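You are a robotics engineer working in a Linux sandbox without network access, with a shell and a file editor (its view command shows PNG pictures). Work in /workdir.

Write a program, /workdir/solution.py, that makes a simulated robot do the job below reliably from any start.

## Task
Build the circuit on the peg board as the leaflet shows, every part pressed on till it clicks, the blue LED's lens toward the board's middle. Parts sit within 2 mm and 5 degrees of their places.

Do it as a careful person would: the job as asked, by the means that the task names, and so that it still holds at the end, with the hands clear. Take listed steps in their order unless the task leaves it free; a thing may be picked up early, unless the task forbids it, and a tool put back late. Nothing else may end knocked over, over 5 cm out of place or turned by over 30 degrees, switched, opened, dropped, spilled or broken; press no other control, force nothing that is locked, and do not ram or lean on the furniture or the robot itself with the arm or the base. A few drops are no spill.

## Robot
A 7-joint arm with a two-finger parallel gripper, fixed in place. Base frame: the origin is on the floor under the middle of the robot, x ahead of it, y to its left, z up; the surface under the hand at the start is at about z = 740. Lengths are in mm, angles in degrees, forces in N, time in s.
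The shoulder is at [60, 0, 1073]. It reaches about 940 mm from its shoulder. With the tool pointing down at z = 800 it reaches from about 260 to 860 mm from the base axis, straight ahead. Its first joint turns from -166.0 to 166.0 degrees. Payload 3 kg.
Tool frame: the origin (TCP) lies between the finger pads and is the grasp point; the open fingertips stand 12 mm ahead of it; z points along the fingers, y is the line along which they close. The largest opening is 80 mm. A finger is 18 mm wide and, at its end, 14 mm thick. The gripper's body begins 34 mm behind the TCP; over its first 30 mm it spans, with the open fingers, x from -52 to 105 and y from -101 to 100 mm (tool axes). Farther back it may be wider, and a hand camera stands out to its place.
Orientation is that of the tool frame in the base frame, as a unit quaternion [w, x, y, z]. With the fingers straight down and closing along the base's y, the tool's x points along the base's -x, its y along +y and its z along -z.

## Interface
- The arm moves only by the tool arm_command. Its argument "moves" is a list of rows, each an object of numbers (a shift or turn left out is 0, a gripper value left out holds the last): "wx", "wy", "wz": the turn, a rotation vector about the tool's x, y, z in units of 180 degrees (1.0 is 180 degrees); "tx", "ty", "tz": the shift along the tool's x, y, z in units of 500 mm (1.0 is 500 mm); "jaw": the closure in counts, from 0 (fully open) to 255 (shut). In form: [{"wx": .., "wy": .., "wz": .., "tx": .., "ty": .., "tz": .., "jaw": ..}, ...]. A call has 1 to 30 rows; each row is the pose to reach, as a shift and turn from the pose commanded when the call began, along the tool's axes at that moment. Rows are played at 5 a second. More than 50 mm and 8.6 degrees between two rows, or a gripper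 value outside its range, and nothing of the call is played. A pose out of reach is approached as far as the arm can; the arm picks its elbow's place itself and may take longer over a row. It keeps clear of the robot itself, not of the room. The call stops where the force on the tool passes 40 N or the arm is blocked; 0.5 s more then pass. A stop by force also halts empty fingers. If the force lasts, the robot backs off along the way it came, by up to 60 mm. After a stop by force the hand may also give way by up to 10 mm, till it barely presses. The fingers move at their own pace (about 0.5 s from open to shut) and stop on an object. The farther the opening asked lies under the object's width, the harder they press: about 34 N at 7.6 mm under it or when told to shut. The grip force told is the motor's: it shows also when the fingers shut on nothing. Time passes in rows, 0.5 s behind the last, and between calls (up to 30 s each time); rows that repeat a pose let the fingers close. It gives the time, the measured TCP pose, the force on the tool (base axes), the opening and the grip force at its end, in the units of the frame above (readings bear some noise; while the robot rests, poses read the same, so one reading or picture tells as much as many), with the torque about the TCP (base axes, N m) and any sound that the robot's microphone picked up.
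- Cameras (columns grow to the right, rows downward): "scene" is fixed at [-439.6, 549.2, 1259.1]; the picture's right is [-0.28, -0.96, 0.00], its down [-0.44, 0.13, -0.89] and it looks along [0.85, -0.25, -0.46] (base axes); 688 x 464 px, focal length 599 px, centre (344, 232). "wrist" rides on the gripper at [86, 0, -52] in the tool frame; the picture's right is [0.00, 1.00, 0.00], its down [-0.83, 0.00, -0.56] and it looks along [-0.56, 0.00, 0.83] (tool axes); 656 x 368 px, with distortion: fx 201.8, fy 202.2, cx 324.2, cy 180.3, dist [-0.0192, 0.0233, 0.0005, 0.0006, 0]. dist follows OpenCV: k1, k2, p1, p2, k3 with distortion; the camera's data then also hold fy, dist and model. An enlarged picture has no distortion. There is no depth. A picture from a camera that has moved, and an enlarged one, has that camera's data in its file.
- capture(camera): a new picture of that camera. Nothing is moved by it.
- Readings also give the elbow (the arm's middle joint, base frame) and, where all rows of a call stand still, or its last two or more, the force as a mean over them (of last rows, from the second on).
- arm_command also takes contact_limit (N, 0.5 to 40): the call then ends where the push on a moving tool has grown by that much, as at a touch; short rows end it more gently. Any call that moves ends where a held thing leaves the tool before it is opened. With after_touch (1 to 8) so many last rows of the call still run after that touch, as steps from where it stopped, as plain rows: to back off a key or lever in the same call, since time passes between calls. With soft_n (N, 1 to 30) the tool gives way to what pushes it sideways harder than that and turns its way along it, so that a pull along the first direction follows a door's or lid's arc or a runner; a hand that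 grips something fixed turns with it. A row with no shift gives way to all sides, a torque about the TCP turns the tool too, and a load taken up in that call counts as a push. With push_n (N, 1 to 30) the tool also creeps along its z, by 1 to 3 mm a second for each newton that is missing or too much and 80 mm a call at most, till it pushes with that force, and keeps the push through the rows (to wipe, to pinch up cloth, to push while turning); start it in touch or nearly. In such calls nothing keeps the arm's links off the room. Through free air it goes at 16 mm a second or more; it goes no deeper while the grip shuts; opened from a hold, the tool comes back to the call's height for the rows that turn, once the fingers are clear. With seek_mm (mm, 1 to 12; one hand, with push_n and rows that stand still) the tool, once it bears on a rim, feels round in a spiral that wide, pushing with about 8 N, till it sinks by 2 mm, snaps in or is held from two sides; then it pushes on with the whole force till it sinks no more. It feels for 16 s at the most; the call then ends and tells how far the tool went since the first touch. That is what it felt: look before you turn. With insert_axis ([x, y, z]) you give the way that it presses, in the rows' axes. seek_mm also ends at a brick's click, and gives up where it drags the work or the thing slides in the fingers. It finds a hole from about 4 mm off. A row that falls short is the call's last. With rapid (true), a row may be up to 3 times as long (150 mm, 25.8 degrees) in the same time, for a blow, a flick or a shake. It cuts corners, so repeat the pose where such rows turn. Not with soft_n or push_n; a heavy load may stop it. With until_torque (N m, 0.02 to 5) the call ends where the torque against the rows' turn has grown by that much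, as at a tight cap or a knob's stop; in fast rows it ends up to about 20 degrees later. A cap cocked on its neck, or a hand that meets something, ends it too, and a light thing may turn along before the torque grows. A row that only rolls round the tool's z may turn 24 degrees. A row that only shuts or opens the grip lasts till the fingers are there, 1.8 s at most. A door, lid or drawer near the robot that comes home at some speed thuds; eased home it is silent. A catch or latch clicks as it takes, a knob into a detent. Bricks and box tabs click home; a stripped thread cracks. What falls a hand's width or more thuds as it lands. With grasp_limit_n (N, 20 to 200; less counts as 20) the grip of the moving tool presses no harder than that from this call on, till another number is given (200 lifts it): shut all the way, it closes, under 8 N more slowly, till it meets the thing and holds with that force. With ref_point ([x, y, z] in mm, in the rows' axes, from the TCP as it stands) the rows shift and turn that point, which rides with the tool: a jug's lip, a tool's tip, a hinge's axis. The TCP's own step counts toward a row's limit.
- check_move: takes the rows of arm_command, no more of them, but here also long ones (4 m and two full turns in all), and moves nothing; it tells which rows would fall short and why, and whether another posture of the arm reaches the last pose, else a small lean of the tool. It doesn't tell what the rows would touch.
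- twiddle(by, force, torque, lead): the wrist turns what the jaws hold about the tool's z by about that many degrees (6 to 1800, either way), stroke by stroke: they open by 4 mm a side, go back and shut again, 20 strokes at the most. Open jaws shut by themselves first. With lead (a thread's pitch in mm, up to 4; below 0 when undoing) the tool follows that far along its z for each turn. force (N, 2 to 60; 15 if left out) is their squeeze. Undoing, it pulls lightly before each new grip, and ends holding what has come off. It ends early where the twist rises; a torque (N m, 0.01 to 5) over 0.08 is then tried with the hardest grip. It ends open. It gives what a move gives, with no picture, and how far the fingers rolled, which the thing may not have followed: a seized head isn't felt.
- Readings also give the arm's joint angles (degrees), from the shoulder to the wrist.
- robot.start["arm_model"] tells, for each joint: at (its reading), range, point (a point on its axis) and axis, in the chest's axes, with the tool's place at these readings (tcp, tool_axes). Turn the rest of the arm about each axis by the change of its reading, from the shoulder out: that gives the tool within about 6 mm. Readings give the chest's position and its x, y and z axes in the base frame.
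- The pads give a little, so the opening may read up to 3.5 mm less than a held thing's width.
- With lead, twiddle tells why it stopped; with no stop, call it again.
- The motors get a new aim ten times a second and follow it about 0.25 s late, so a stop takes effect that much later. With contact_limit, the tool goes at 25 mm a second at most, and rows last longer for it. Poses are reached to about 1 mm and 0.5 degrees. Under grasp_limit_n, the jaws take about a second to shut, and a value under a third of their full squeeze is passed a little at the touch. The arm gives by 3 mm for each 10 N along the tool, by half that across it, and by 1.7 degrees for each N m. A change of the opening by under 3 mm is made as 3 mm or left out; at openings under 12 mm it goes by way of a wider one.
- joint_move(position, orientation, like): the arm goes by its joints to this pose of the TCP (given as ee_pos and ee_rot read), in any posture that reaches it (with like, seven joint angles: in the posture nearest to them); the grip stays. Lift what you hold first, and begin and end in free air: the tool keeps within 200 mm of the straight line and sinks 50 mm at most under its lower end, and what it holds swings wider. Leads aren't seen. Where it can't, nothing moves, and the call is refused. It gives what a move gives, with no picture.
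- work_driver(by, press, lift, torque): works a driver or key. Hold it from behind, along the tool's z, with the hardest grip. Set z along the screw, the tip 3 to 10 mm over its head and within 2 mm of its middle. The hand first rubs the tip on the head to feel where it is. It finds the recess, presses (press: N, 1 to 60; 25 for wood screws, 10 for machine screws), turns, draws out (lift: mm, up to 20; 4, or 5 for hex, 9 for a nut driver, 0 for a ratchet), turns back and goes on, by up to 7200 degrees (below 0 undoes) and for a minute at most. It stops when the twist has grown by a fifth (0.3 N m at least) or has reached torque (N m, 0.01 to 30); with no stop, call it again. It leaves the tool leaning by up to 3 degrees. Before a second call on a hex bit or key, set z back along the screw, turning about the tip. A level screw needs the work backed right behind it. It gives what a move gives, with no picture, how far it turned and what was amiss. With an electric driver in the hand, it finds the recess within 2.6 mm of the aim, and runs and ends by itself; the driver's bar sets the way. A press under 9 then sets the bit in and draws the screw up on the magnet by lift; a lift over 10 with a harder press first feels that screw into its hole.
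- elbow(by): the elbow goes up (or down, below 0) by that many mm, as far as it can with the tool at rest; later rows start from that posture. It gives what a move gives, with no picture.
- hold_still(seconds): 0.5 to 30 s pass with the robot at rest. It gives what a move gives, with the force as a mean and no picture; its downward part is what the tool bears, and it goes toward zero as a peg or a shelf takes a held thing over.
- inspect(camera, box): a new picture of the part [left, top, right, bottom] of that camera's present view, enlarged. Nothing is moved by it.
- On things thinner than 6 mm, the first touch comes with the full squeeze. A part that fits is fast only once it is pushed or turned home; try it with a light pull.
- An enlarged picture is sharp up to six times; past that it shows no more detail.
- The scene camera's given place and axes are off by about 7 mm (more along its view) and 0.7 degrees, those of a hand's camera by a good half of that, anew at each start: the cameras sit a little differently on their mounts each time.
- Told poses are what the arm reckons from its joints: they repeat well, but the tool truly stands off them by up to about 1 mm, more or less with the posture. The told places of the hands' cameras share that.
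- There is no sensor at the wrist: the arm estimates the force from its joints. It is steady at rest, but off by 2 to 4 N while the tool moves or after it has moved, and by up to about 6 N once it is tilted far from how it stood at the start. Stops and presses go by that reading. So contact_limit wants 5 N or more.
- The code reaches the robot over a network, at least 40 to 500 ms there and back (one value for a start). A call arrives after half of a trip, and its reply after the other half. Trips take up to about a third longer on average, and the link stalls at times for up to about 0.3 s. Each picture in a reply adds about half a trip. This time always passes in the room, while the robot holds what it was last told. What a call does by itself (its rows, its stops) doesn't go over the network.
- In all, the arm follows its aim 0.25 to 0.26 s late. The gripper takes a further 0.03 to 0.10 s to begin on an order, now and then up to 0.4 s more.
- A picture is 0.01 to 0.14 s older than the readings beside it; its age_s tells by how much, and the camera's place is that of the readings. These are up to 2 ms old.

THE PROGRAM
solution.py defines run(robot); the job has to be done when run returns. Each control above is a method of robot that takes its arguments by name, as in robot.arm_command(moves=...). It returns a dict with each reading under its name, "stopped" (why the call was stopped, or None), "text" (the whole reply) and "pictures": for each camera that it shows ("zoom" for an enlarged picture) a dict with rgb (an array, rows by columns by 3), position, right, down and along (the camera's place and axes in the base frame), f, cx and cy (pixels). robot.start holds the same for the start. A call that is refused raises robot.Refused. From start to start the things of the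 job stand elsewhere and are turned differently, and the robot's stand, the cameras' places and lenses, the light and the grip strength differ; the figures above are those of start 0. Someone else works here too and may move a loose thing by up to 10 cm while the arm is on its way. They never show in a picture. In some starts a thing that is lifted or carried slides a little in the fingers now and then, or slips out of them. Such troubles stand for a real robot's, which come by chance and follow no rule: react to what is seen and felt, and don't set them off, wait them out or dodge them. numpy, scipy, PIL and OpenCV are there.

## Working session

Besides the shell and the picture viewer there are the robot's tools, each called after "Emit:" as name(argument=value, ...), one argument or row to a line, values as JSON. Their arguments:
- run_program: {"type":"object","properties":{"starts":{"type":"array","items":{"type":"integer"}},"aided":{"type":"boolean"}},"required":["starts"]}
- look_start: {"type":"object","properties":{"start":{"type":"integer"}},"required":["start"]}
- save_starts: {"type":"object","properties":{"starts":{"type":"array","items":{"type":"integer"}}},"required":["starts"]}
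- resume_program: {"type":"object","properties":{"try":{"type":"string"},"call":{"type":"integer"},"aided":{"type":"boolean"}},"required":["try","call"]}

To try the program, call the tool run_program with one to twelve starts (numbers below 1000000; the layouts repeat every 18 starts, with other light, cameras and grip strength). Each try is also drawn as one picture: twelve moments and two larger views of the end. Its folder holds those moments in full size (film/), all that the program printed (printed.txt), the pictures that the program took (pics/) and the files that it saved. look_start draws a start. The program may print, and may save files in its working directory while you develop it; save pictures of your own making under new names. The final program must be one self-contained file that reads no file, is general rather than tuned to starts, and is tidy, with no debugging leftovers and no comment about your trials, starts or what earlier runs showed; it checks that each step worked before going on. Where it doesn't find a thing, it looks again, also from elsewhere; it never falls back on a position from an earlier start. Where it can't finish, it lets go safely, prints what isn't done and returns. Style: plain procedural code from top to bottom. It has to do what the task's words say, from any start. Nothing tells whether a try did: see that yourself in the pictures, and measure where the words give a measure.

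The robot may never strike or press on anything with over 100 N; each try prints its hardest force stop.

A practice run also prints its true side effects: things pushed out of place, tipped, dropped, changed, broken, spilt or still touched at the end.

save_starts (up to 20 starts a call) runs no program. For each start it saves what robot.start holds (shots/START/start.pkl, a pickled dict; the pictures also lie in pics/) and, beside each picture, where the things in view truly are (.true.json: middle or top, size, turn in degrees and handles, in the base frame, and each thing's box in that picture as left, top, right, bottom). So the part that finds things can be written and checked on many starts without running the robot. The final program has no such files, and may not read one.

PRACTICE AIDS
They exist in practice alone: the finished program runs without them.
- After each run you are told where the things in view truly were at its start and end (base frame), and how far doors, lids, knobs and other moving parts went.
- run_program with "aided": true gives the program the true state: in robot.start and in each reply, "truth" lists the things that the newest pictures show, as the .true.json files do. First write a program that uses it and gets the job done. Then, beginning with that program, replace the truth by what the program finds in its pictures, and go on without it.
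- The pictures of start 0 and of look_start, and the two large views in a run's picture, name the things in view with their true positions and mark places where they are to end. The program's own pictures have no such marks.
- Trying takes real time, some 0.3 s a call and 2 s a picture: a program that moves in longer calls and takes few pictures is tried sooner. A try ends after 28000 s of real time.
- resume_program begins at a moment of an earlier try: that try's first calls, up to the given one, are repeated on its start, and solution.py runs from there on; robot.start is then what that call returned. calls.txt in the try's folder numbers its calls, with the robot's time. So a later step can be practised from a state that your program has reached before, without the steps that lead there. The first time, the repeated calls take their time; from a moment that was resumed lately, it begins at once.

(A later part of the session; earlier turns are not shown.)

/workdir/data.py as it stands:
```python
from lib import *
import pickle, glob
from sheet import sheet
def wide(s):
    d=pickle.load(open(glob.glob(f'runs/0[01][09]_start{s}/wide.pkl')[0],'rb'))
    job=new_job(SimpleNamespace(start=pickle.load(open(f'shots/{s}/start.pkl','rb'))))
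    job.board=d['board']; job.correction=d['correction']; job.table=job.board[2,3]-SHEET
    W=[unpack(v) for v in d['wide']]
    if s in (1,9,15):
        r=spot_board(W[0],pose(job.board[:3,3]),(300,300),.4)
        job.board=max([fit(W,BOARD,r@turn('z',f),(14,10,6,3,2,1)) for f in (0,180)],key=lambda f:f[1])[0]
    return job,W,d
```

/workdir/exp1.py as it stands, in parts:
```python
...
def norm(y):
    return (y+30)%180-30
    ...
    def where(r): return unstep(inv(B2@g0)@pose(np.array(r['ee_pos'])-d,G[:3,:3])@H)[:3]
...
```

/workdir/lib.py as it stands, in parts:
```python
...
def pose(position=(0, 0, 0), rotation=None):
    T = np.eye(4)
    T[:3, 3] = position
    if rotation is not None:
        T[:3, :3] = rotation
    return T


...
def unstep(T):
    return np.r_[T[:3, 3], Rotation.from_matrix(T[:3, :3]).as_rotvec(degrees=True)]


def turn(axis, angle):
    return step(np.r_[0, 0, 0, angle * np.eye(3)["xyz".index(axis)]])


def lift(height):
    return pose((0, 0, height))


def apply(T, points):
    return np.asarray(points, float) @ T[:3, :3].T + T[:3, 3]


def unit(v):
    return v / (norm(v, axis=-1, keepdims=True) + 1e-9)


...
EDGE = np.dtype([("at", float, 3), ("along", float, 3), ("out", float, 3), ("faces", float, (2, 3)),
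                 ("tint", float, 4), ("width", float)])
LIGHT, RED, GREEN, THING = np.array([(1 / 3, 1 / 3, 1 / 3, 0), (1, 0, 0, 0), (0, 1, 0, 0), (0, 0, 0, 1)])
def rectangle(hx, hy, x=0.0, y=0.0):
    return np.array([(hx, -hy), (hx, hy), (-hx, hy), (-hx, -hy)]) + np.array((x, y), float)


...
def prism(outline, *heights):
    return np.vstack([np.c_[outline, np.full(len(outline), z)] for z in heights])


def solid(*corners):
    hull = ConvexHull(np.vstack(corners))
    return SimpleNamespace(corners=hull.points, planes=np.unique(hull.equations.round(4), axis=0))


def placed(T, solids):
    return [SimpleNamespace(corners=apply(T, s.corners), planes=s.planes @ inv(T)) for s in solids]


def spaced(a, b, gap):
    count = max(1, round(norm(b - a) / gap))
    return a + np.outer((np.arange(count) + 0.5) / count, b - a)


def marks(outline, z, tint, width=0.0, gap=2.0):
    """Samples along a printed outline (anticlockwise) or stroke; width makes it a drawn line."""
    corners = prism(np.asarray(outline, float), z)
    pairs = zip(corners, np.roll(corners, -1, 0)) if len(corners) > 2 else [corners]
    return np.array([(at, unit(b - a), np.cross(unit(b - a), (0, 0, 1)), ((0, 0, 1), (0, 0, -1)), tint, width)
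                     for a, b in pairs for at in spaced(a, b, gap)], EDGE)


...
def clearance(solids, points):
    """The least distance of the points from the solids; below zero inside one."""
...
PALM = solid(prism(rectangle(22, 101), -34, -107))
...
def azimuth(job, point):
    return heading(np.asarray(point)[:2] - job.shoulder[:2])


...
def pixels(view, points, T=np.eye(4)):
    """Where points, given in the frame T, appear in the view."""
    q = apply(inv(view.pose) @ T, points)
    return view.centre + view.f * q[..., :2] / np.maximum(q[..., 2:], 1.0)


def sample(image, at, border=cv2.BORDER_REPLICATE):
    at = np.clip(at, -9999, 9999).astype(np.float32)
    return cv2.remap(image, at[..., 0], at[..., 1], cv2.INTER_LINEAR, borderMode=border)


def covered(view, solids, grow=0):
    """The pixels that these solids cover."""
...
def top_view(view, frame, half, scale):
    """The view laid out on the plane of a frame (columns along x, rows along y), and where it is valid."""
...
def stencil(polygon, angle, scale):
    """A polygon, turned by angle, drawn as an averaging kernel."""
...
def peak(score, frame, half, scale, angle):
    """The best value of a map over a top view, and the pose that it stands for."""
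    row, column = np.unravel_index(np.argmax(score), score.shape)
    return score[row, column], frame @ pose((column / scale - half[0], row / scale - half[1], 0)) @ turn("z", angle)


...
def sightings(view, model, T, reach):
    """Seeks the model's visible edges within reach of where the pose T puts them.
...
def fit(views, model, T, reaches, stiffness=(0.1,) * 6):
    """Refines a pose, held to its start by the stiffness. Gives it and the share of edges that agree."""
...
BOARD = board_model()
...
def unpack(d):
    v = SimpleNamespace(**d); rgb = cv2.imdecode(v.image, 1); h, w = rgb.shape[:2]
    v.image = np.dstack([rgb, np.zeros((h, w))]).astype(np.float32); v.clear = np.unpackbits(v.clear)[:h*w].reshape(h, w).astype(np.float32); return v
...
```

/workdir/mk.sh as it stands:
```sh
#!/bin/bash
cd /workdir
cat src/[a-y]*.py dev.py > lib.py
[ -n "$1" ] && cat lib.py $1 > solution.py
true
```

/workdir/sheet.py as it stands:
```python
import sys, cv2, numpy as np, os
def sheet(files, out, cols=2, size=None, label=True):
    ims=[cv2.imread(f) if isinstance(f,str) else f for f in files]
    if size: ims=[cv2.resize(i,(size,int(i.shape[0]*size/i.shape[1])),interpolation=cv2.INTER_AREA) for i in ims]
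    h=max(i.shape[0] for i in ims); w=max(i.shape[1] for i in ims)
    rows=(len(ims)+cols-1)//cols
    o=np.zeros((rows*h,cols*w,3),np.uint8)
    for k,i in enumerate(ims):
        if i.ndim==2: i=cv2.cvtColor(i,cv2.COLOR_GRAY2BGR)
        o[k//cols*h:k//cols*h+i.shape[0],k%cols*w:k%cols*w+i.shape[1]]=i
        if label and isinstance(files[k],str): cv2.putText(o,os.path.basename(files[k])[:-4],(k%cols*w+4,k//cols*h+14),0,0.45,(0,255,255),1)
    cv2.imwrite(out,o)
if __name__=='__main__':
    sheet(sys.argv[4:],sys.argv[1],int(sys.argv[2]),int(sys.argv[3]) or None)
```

View /workdir/view/a.png

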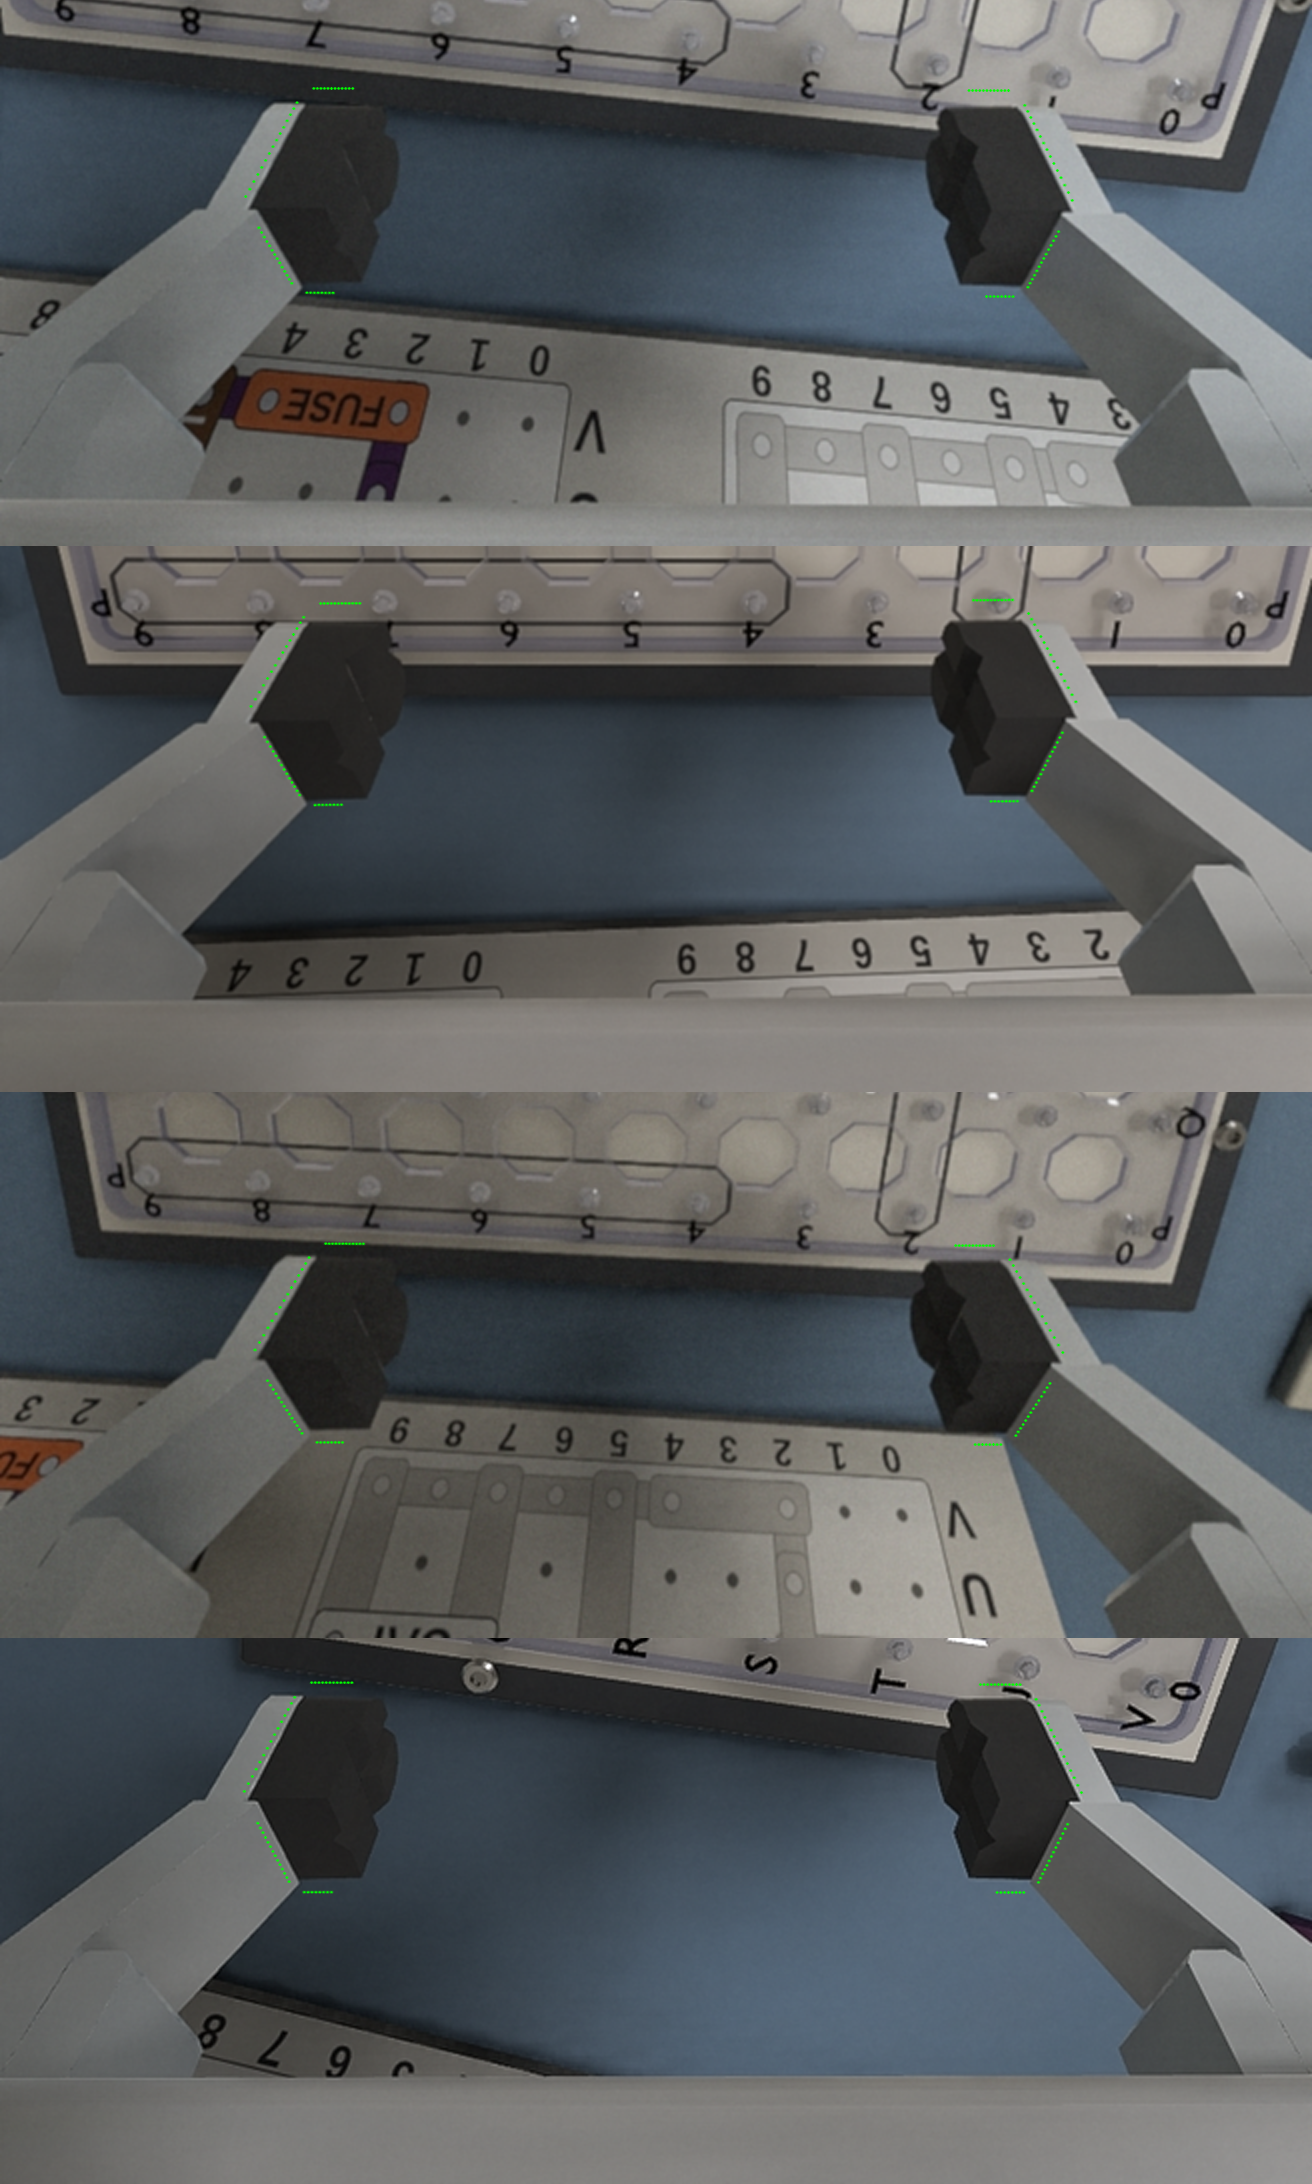

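View /workdir/view/b.png

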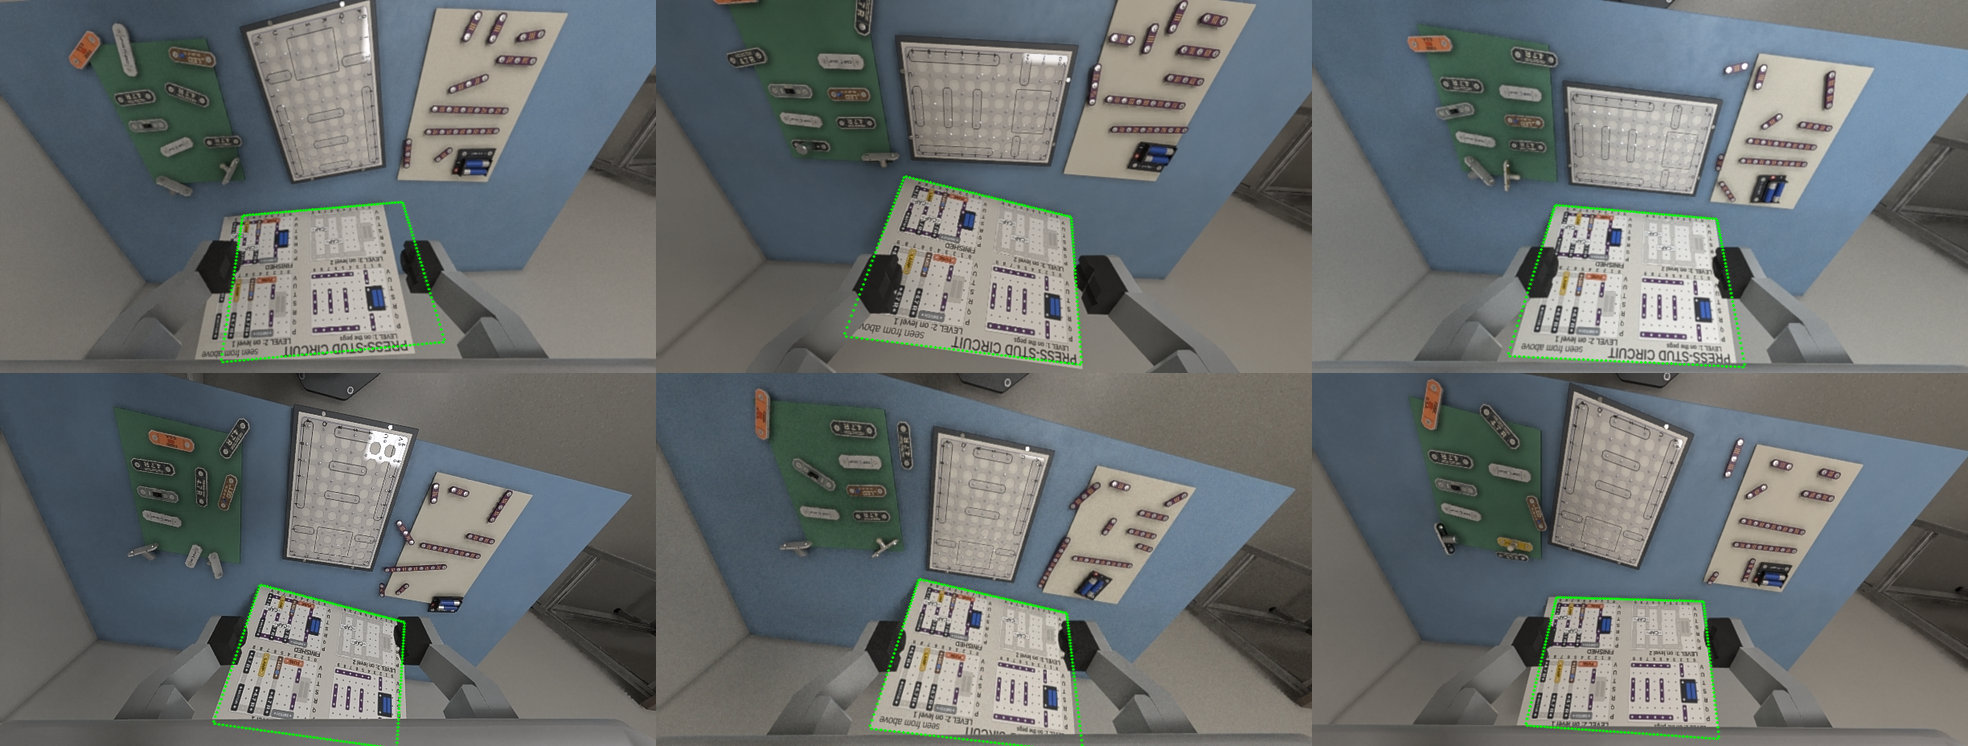

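```bash
cd /workdir && cat > t4.py <<'E'
from data import *
def stroke(a,b,out,tint,gap=1.):
    a,b=np.array(a,float),np.array(b,float); n=unit(np.array((1,0,-1.)))
    return np.array([(at,unit(b-a),out,(n,-n),tint,0) for at in spaced(a,b,gap)],EDGE)
def pads(o,p):
    E=[]
    for s in(-1,1):
        E+=[stroke((8.5,s*(o/2+p[0]),-5),(8.5,s*(o/2+p[1]),9),(0,s,0),-LIGHT),
            stroke((-6,s*(o/2+p[2]),-6.5),(7,s*(o/2+p[3]),-6.5),(0,s,0),-LIGHT)]
    return SimpleNamespace(edges=np.concatenate(E),solids=[PALM])
V=[];Z=[]
for s in range(6,18):
    job,W,d=wide(s); v=unpack(d['fingers']); v.clear[:]=1; V.append(v); Z.append(d['board'][2,3])
p=np.array([9.5,9.5,7.7,7.7])
for it in range(4):
    R=[];O=[]
    for v in V:
        m=pads(v.opening,p); pts,pl,sc,n=sightings(v,m,v.tool,1.5)
        local=np.c_[pl,0*sc]@inv(v.pose)@v.tool
        dy=-((local[:,:3]*pts).sum(1)+local[:,3])/local[:,1]*np.sign(pts[:,1])
        a=pts[:,2]>-6.4
        R.append(np.c_[np.where(a,(9-pts[:,2])/14,0),np.where(a,(pts[:,2]+5)/14,0),np.where(~a,(7-pts[:,0])/13,0),np.where(~a,(pts[:,0]+6)/13,0)]); O.append(dy)
    p=p+np.linalg.lstsq(np.vstack(R),np.concatenate(O),rcond=None)[0]
print(p)
for v,z in zip(V,Z):
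    T,sh=fit([v],pads(v.opening,p),v.tool,(2,1,.5),(.1,.1,.1,300,300,300)); print(unstep(inv(v.tool)@T)[:3],round(sh,2),v.opening,round(z-753.1,2))
E
python3 t4.py; cat > t5.py <<'E'
from data import *
def leaf(hw,h):
    return SimpleNamespace(edges=marks(rectangle(hw,h/2,0,h/2),0,LIGHT,gap=8),solids=[solid(prism(rectangle(hw,h/2,0,h/2),-.3,-1))])
ims=[];D=[]
for s in range(18):
    job,W,d=wide(s)
    F=pose((*job.board[:2,3],job.table))@turn('z',azimuth(job,job.board[:3,3])-90)@pose((0,250,0))
    half=(450,250); sc=.4
    L=[top_view(v,F,half,sc) for v in W]
    paper=np.min([np.where(ok,cv2.dilate(np.log(im[...,0]+10),np.ones((5,5))),9) for im,ok in L],0)
    paper=np.where(paper>8,np.median(paper[paper<8]),paper).astype(np.float32)
    pk=[]
    for a in range(-40,41,2):
        f=lambda *r: cv2.filter2D(paper,-1,stencil(rectangle(*r),a,sc))
        ins=np.min([f(25,8,x,10) for x in(-190,-65,65,190)],0)
        out=np.max([f(205,3,0,-12),f(8,12,-240,0),f(8,12,240,0)],0)
        pk.append(peak(ins-out,F,half,sc,a))
    scv,L=max(pk,key=lambda p:p[0])
    m=leaf(215,300)
    T,sh=fit(W,m,L@pose((0,-3,2))@turn('x',62),(20,12,8,5,3),(.01,)*6)
    fs=[sightings(v,m,T,5) for v in W]
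    def res(x):
        P=L@pose((x[0],x[1],x[5]))@turn('z',x[2])@turn('x',x[3])
        return np.concatenate([f[2]*(f[1]*apply(inv(v.pose)@P,f[0]*(x[4]/215,1,1))).sum(1)*(f[0][:,1]<290) for v,f in zip(W,fs)])
    r=least_squares(res,[0,0,0,62,215,2],loss='cauchy',f_scale=.7)
    print(s,round(scv,2),round(sh,2),r.x,(np.abs(r.fun)<.7).mean().round(2))
E
python3 t5.py
```

```text
[9.47 9.4  7.59 7.63]
[-0.08  0.16  0.04] 1.0 80.0 -0.09
[-0.08 -0.05 -0.56] 1.0 80.0 -0.01
[-0.01 -0.06  0.31] 1.0 80.1 -0.61
[0.09 0.11 0.35] 1.0 80.0 -0.46
[0.05 0.29 0.42] 1.0 79.9 -0.37
[-0.02  0.14  0.17] 1.0 80.0 -0.24
[ 0.2   0.22 -0.39] 1.0 80.0 0.8
[ 0.24  0.09 -0.02] 1.0 79.9 0.12
[-0.19  0.03 -0.58] 1.0 80.0 0.67
[-0.1  -0.3  -0.12] 1.0 80.0 0.74
[0.   0.22 0.1 ] 1.0 79.9 0.14
[-0.    0.04  0.21] 1.0 80.0 -0.33
0 0.39 0.68 [ -1.94  -2.47  -1.9   60.14 211.13   3.81] 0.98
1 0.44 0.57 [  1.72  -9.    -1.63  59.65 210.51   6.1 ] 0.96
2 0.42 0.68 [ -1.38  -6.7   -2.55  60.09 210.14   6.19] 0.98
3 0.53 0.16 [-239.66   -6.73    1.44   78.72  -12.09   53.12] 0.66
4 0.46 0.83 [-119.52   -9.06    0.73   59.88  334.37    6.14] 1.0
5 0.46 0.69 [1197.63    8.33    0.95   59.53 -972.55    7.01] 0.85
6 0.47 0.77 [  4.38  -7.24  -0.08  60.19 210.33   5.3 ] 1.0
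7 0.46 0.64 [  2.06  -5.46  -0.65  59.72 210.85   4.73] 0.97
8 0.39 0.6 [ -2.15  -5.25  -1.93  59.91 210.76   3.96] 0.98
9 0.5 0.61 [ 12.76  -8.04  -0.5   60.14 209.29   6.04] 0.99
10 0.44 0.79 [-153.63  -11.12    1.14   59.13   45.86    6.96] 0.97
11 0.49 0.63 [  4.04 -10.7   -1.11  59.81 209.58   6.95] 0.99
12 0.46 0.78 [161.57  -7.69  -0.2   60.09  58.92   4.79] 1.0
13 0.47 0.75 [  0.17  -7.85  -1.76  60.06 216.98   5.44] 1.0
14 0.5 0.83 [161.35 -10.27  -0.18  59.67  54.53   6.25] 1.0
15 0.47 0.64 [  6.01  -7.18  -0.45  59.76 210.03   5.6 ] 1.0
16 0.49 0.75 [  4.05  -7.75  -1.75  59.59 209.64   5.69] 1.0
17 0.48 0.76 [  6.8   -7.04  -0.14  59.88 210.49   5.64] 1.0
```

```bash
cd /workdir && cat > src/f_table.py <<'E'


# ---------------------------------------------------------------- the table

MAT = 6.0
LEAFLET = SimpleNamespace(edges=marks(rectangle(210, 148.5, 0, 148.5), 0, LIGHT, gap=8),
                          solids=[solid(prism(rectangle(210, 148.5, 0, 148.5), -0.3, -4))])
SPAN = (720, 400)


def hue_of(rgb):
    """Colour without brightness."""
    shares = rgb[..., :3] + 4
    return 3 * shares / shares.sum(-1, keepdims=True)


def usual(colours):
    """The colour that most of these pixels have."""
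    some = colours[::1 + len(colours) // 400]
    near = norm(some[:, None] - some, axis=2) < 0.08
    return np.median(some[near[np.argmax(near.sum(1))]], 0)


def on_plan(job, mask, scale):
    """The points of the table for which a mask over its plan is set."""
    return apply(job.plan, np.c_[np.argwhere(mask)[:, ::-1] / scale - SPAN, np.zeros(mask.sum())])


def plan_mask(job, solids, scale, grow=0):
    mask = np.zeros((int(2 * SPAN[1] * scale), int(2 * SPAN[0] * scale)), np.uint8)
    for s in solids:
        corners = (apply(inv(job.plan), s.corners)[:, :2] + SPAN) * scale
        cv2.fillConvexPoly(mask, cv2.convexHull(np.round(corners).astype(np.int32)), 1)
    return cv2.dilate(mask, np.ones((2 * round(grow * scale) + 1,) * 2, np.uint8)) > 0


def find_leaflet(job, views):
    """The leaflet and its stand as a solid: behind the board, a long foot where all views show paper."""
    frame, half, scale = job.plan @ pose((0, 250, 0)), (450, 250), 0.4
    paper = np.min([np.where(valid, cv2.dilate(np.log(image[..., 0] + 10), np.ones((5, 5))), 9)
                    for image, valid in (top_view(view, frame, half, scale) for view in views)], 0)
    paper[paper == 9] = np.median(paper[paper < 9])
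    peaks = []
    for angle in range(-44, 45, 2):
        def strip(*shape):
            return cv2.filter2D(paper, -1, stencil(rectangle(*shape), angle, scale))
        inside = np.min([strip(25, 8, x, 10) for x in (-183, -65, 65, 183)], 0)
        outside = np.max([strip(205, 3, 0, -12), strip(6, 10, -228, 0), strip(6, 10, 228, 0)], 0)
        peaks.append(peak(inside - outside, frame, half, scale, angle))
    foot = max(peaks, key=lambda p: p[0])[1] @ pose((0, -7, 5.5)) @ turn("x", 60)
    sheet = fit(views, LEAFLET, foot, (14, 10, 6, 4), (0.1, 3, 0.1, 100, 3, 3))[0]
    corners = apply(sheet, prism(rectangle(212, 150, 0, 148), 0))
    return solid(corners, np.c_[corners[:, :2] - 20 * sheet[:2, 2], np.full(4, job.table)])


def find_grounds(job, view, scale=0.5):
    """The table top and the mats on it, each as a solid with its colour."""
    view.clear[covered(view, [job.leaflet], 3)] = 0
    image, valid = top_view(view, job.plan @ lift(MAT), SPAN, scale)
    hue = hue_of(cv2.GaussianBlur(image, (0, 0), 1))
    board = placed(job.board, BOARD.solids)
    job.white = usual(hue[valid & plan_mask(job, board, scale)])
    valid &= ~plan_mask(job, board, scale, 6)
    grounds, rest, top = [], valid & plan_mask(job, board, scale, 70), job.table
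    for _ in range(3):
        colour = usual(hue[rest])
        alike = valid & (norm(hue - colour, axis=2) < 0.45 * norm(colour - job.white))
        count, labels, sizes, _ = cv2.connectedComponentsWithStats(
            cv2.morphologyEx(alike.astype(np.uint8), cv2.MORPH_OPEN, np.ones((3, 3))), connectivity=4)
        areas = sizes[1:, 4] / scale ** 2
        if count < 2 or areas.max() < 15000:
            break
        keep = 1 + np.flatnonzero(areas > 5000 if not grounds else areas == areas.max())
        points = on_plan(job, np.isin(labels, keep), scale)[:, :2].astype(np.float32)
        outline = cv2.boxPoints(cv2.minAreaRect(points)) if grounds else cv2.convexHull(points)[:, 0]
        grounds.append(SimpleNamespace(solid=solid(prism(outline, top, top - 20)), colour=colour, top=top))
        if len(grounds) == 1:
            rest = valid & plan_mask(job, [grounds[0].solid], scale) & plan_mask(job, board, scale, 280)
        rest, top = rest & ~alike, job.table + MAT
    return grounds


def mark_things(job, view):
    """Fills the view's fourth channel with how unlike the table and its mats each pixel is."""
    smooth = cv2.GaussianBlur(view.image, (0, 0), 0.8)
    hue, rim = hue_of(smooth), max(2, round(5 * view.f / (view.pose[2, 3] - job.table)))
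    unlike = np.full(view.clear.shape, np.inf)
    for ground in job.grounds:
        off = norm(hue - ground.colour, axis=2) / norm(ground.colour - job.white)
        unlike = np.minimum(unlike, np.where(ground is job.grounds[0] or covered(view, [ground.solid], rim), off, np.inf))
    view.image[..., 3] = 255 * np.clip((unlike - 0.35) / 0.5, 0, 1)
    view.known = (view.clear > 0) & ~covered(view, [job.leaflet] + placed(job.board, BOARD.solids), rim // 3)
E
./mk.sh; cat >> data.py <<'E'
def setup(s):
    job,W,d=wide(s)
    job.plan=pose((*job.board[:2,3],job.table))@turn('z',azimuth(job,job.board[:3,3])-90)
    job.leaflet=find_leaflet(job,W); job.grounds=find_grounds(job,W[0])
    return job,W,d
E
cat > t6.py <<'E'
from data import *
ims=[]
for s in range(18):
    t0=_time.time(); job,W,d=setup(s)
    v=W[0]; mark_things(job,v)
    im,valid=top_view(v,job.plan@lift(10),SPAN,0.45)
    o=(im[...,2::-1]*valid[...,None]); known=sample(v.known.astype(np.float32),pixels(v,on_plan(job,np.ones(valid.shape,bool),.45).reshape(*valid.shape,3)+(0,0,10)))
    o[...,2]=np.maximum(o[...,2],im[...,3]*known*valid); o=o.astype(np.uint8)
    for g in [x.solid for x in job.grounds]+[job.leaflet]:
        c=((apply(inv(job.plan),g.corners)[:,:2]+SPAN)*.45).astype(np.int32); cv2.polylines(o,[cv2.convexHull(c)],True,(0,255,255))
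    ims.append(o[::-1][20:-40])
    gap=clearance([job.leaflet],apply(job.board,np.vstack([marks(rectangle(155,113),-8,LIGHT,gap=5)['at']])))
    print(s,job.white,[g.colour for g in job.grounds],[np.sort(cv2.minAreaRect(g.solid.corners[:,:2].astype(np.float32))[1]).round() for g in job.grounds[1:]],round(gap),round(_time.time()-t0,1)) if np.isfinite(gap) else print(s,job.white,[g.colour for g in job.grounds],[np.sort(cv2.minAreaRect(g.solid.corners[:,:2].astype(np.float32))[1]).round() for g in job.grounds[1:]])
sheet(ims,'view/a.png',3)
E
python3 t6.py | sed 's/array//g; s/, dtype=float32//g'
```

```text
Traceback (most recent call last):
  File "/workdir/t6.py", line 4, in <module>
    t0=_time.time(); job,W,d=setup(s)
       ^^^^^
NameError: name '_time' is not defined
```

View /workdir/view/a.png

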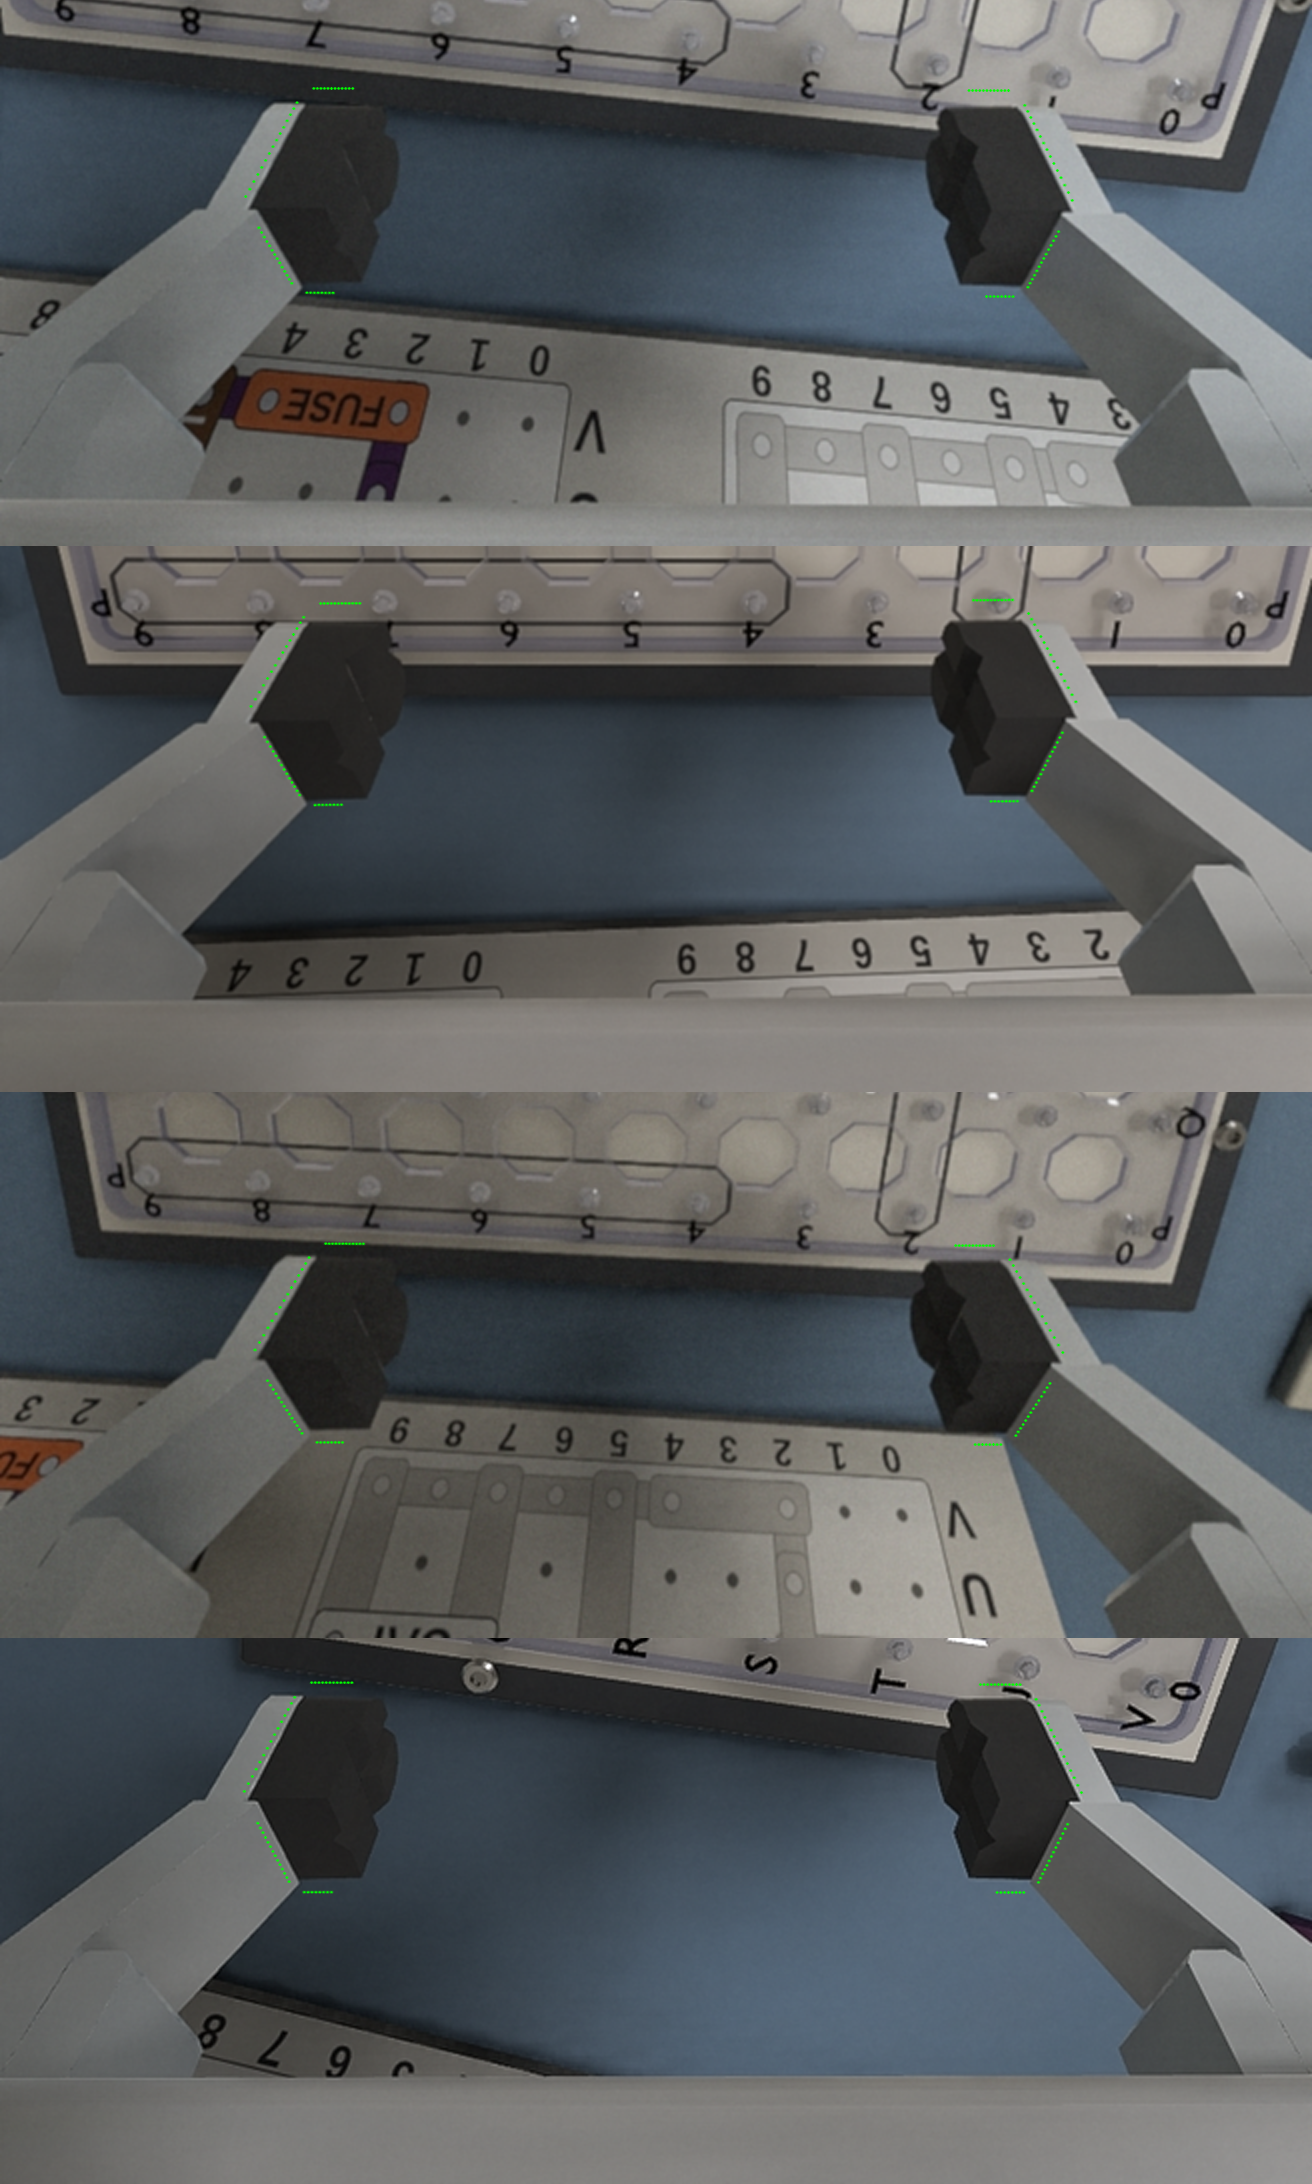

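```bash
cd /workdir && sed -i 's/^import pickle, glob/import pickle, glob, time as _time/' data.py && python3 t6.py | sed 's/array//g; s/, dtype=float32//g'
```

```text
Traceback (most recent call last):
  File "/workdir/t6.py", line 4, in <module>
    t0=_time.time(); job,W,d=setup(s)
       ^^^^^
NameError: name '_time' is not defined
```

```bash
cd /workdir && sed -i 's/_time\.time/time.time/g; s/^from data import \*/from data import *\nimport time/' t6.py && python3 t6.py | sed 's/array//g; s/, dtype=float32//g'
```

```text
0 [1.04 1.   0.96] [([0.85, 1.  , 1.14]), ([1.06, 1.01, 0.93]), ([0.85, 1.19, 0.96])] [([213., 312.]), ([221., 280.])] 75 1.4
1 [1.07 1.   0.94] [([0.89, 1.  , 1.11]), ([1.09, 1.01, 0.9 ]), ([0.88, 1.19, 0.93])] [([213., 313.]), ([221., 261.])] 12 2.5
2 [1.05 1.   0.95] [([0.87, 1.01, 1.13]), ([1.07, 1.02, 0.91]), ([0.86, 1.2 , 0.95])] [([213., 312.]), ([221., 278.])] 64 1.3
3 [1.05 1.   0.95] [([0.87, 1.  , 1.13]), ([1.07, 1.02, 0.92]), ([0.86, 1.19, 0.95])] [([214., 314.]), ([220., 276.])]
4 [1.06 1.   0.94] [([0.88, 1.01, 1.11]), ([1.08, 1.02, 0.9 ]), ([0.87, 1.19, 0.94])] [([213., 312.]), ([221., 255.])] 56 1.3
5 [1.05 1.   0.95] [([0.86, 1.01, 1.13]), ([1.07, 1.02, 0.92]), ([0.86, 1.19, 0.95])] [([214., 299.]), ([221., 279.])] 71 1.3
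6 [1.02 1.   0.98] [([0.84, 1.  , 1.16]), ([1.04, 1.02, 0.95]), ([0.83, 1.19, 0.98])] [([213., 312.]), ([220., 278.])] 51 1.3
7 [1.05 1.   0.95] [([0.86, 1.  , 1.13]), ([1.07, 1.01, 0.92]), ([0.86, 1.19, 0.95])] [([213., 312.]), ([220., 278.])] 61 1.3
8 [1.04 1.01 0.95] [([0.86, 1.01, 1.13]), ([1.06, 1.02, 0.92]), ([0.85, 1.2 , 0.95])] [([214., 312.]), ([220., 279.])] 37 1.3
9 [1.03 1.   0.97] [([0.84, 1.  , 1.16]), ([1.05, 1.01, 0.94]), ([0.84, 1.19, 0.97])] [([212., 311.]), ([220., 279.])] 84 2.4
10 [1.06 1.   0.94] [([0.88, 1.  , 1.12]), ([1.08, 1.01, 0.91]), ([0.87, 1.19, 0.94])] [([212., 312.]), ([220., 279.])] 46 1.3
11 [1.06 1.   0.94] [([0.88, 1.  , 1.12]), ([1.08, 1.01, 0.9 ]), ([0.87, 1.19, 0.93])] [([213., 311.]), ([221., 280.])] 68 1.3
12 [1.05 1.   0.95] [([0.86, 1.01, 1.13]), ([1.07, 1.02, 0.92]), ([0.86, 1.19, 0.95])] [([213., 312.]), ([220., 279.])] 32 1.2
13 [1.07 1.   0.93] [([0.88, 1.  , 1.11]), ([1.09, 1.01, 0.9 ]), ([0.87, 1.2 , 0.93])] [([212., 312.]), ([222., 280.])] 51 1.2
14 [1.03 1.01 0.97] [([0.84, 1.01, 1.15]), ([1.05, 1.02, 0.93]), ([0.83, 1.2 , 0.97])] [([213., 312.]), ([226., 281.])] 52 1.2
15 [1.05 1.   0.95] [([0.86, 1.  , 1.13]), ([1.07, 1.01, 0.91]), ([0.86, 1.19, 0.95])] [([212., 311.]), ([220., 280.])] 87 2.4
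16 [1.02 0.99 0.98] [([0.84, 0.99, 1.17]), ([1.04, 1.01, 0.95]), ([0.83, 1.18, 0.99])] [([213., 311.]), ([220., 279.])] 77 1.2
17 [1.04 1.   0.96] [([0.85, 1.  , 1.15]), ([1.06, 1.01, 0.93]), ([0.85, 1.19, 0.96])] [([214., 312.]), ([223., 278.])] 53 1.2
```

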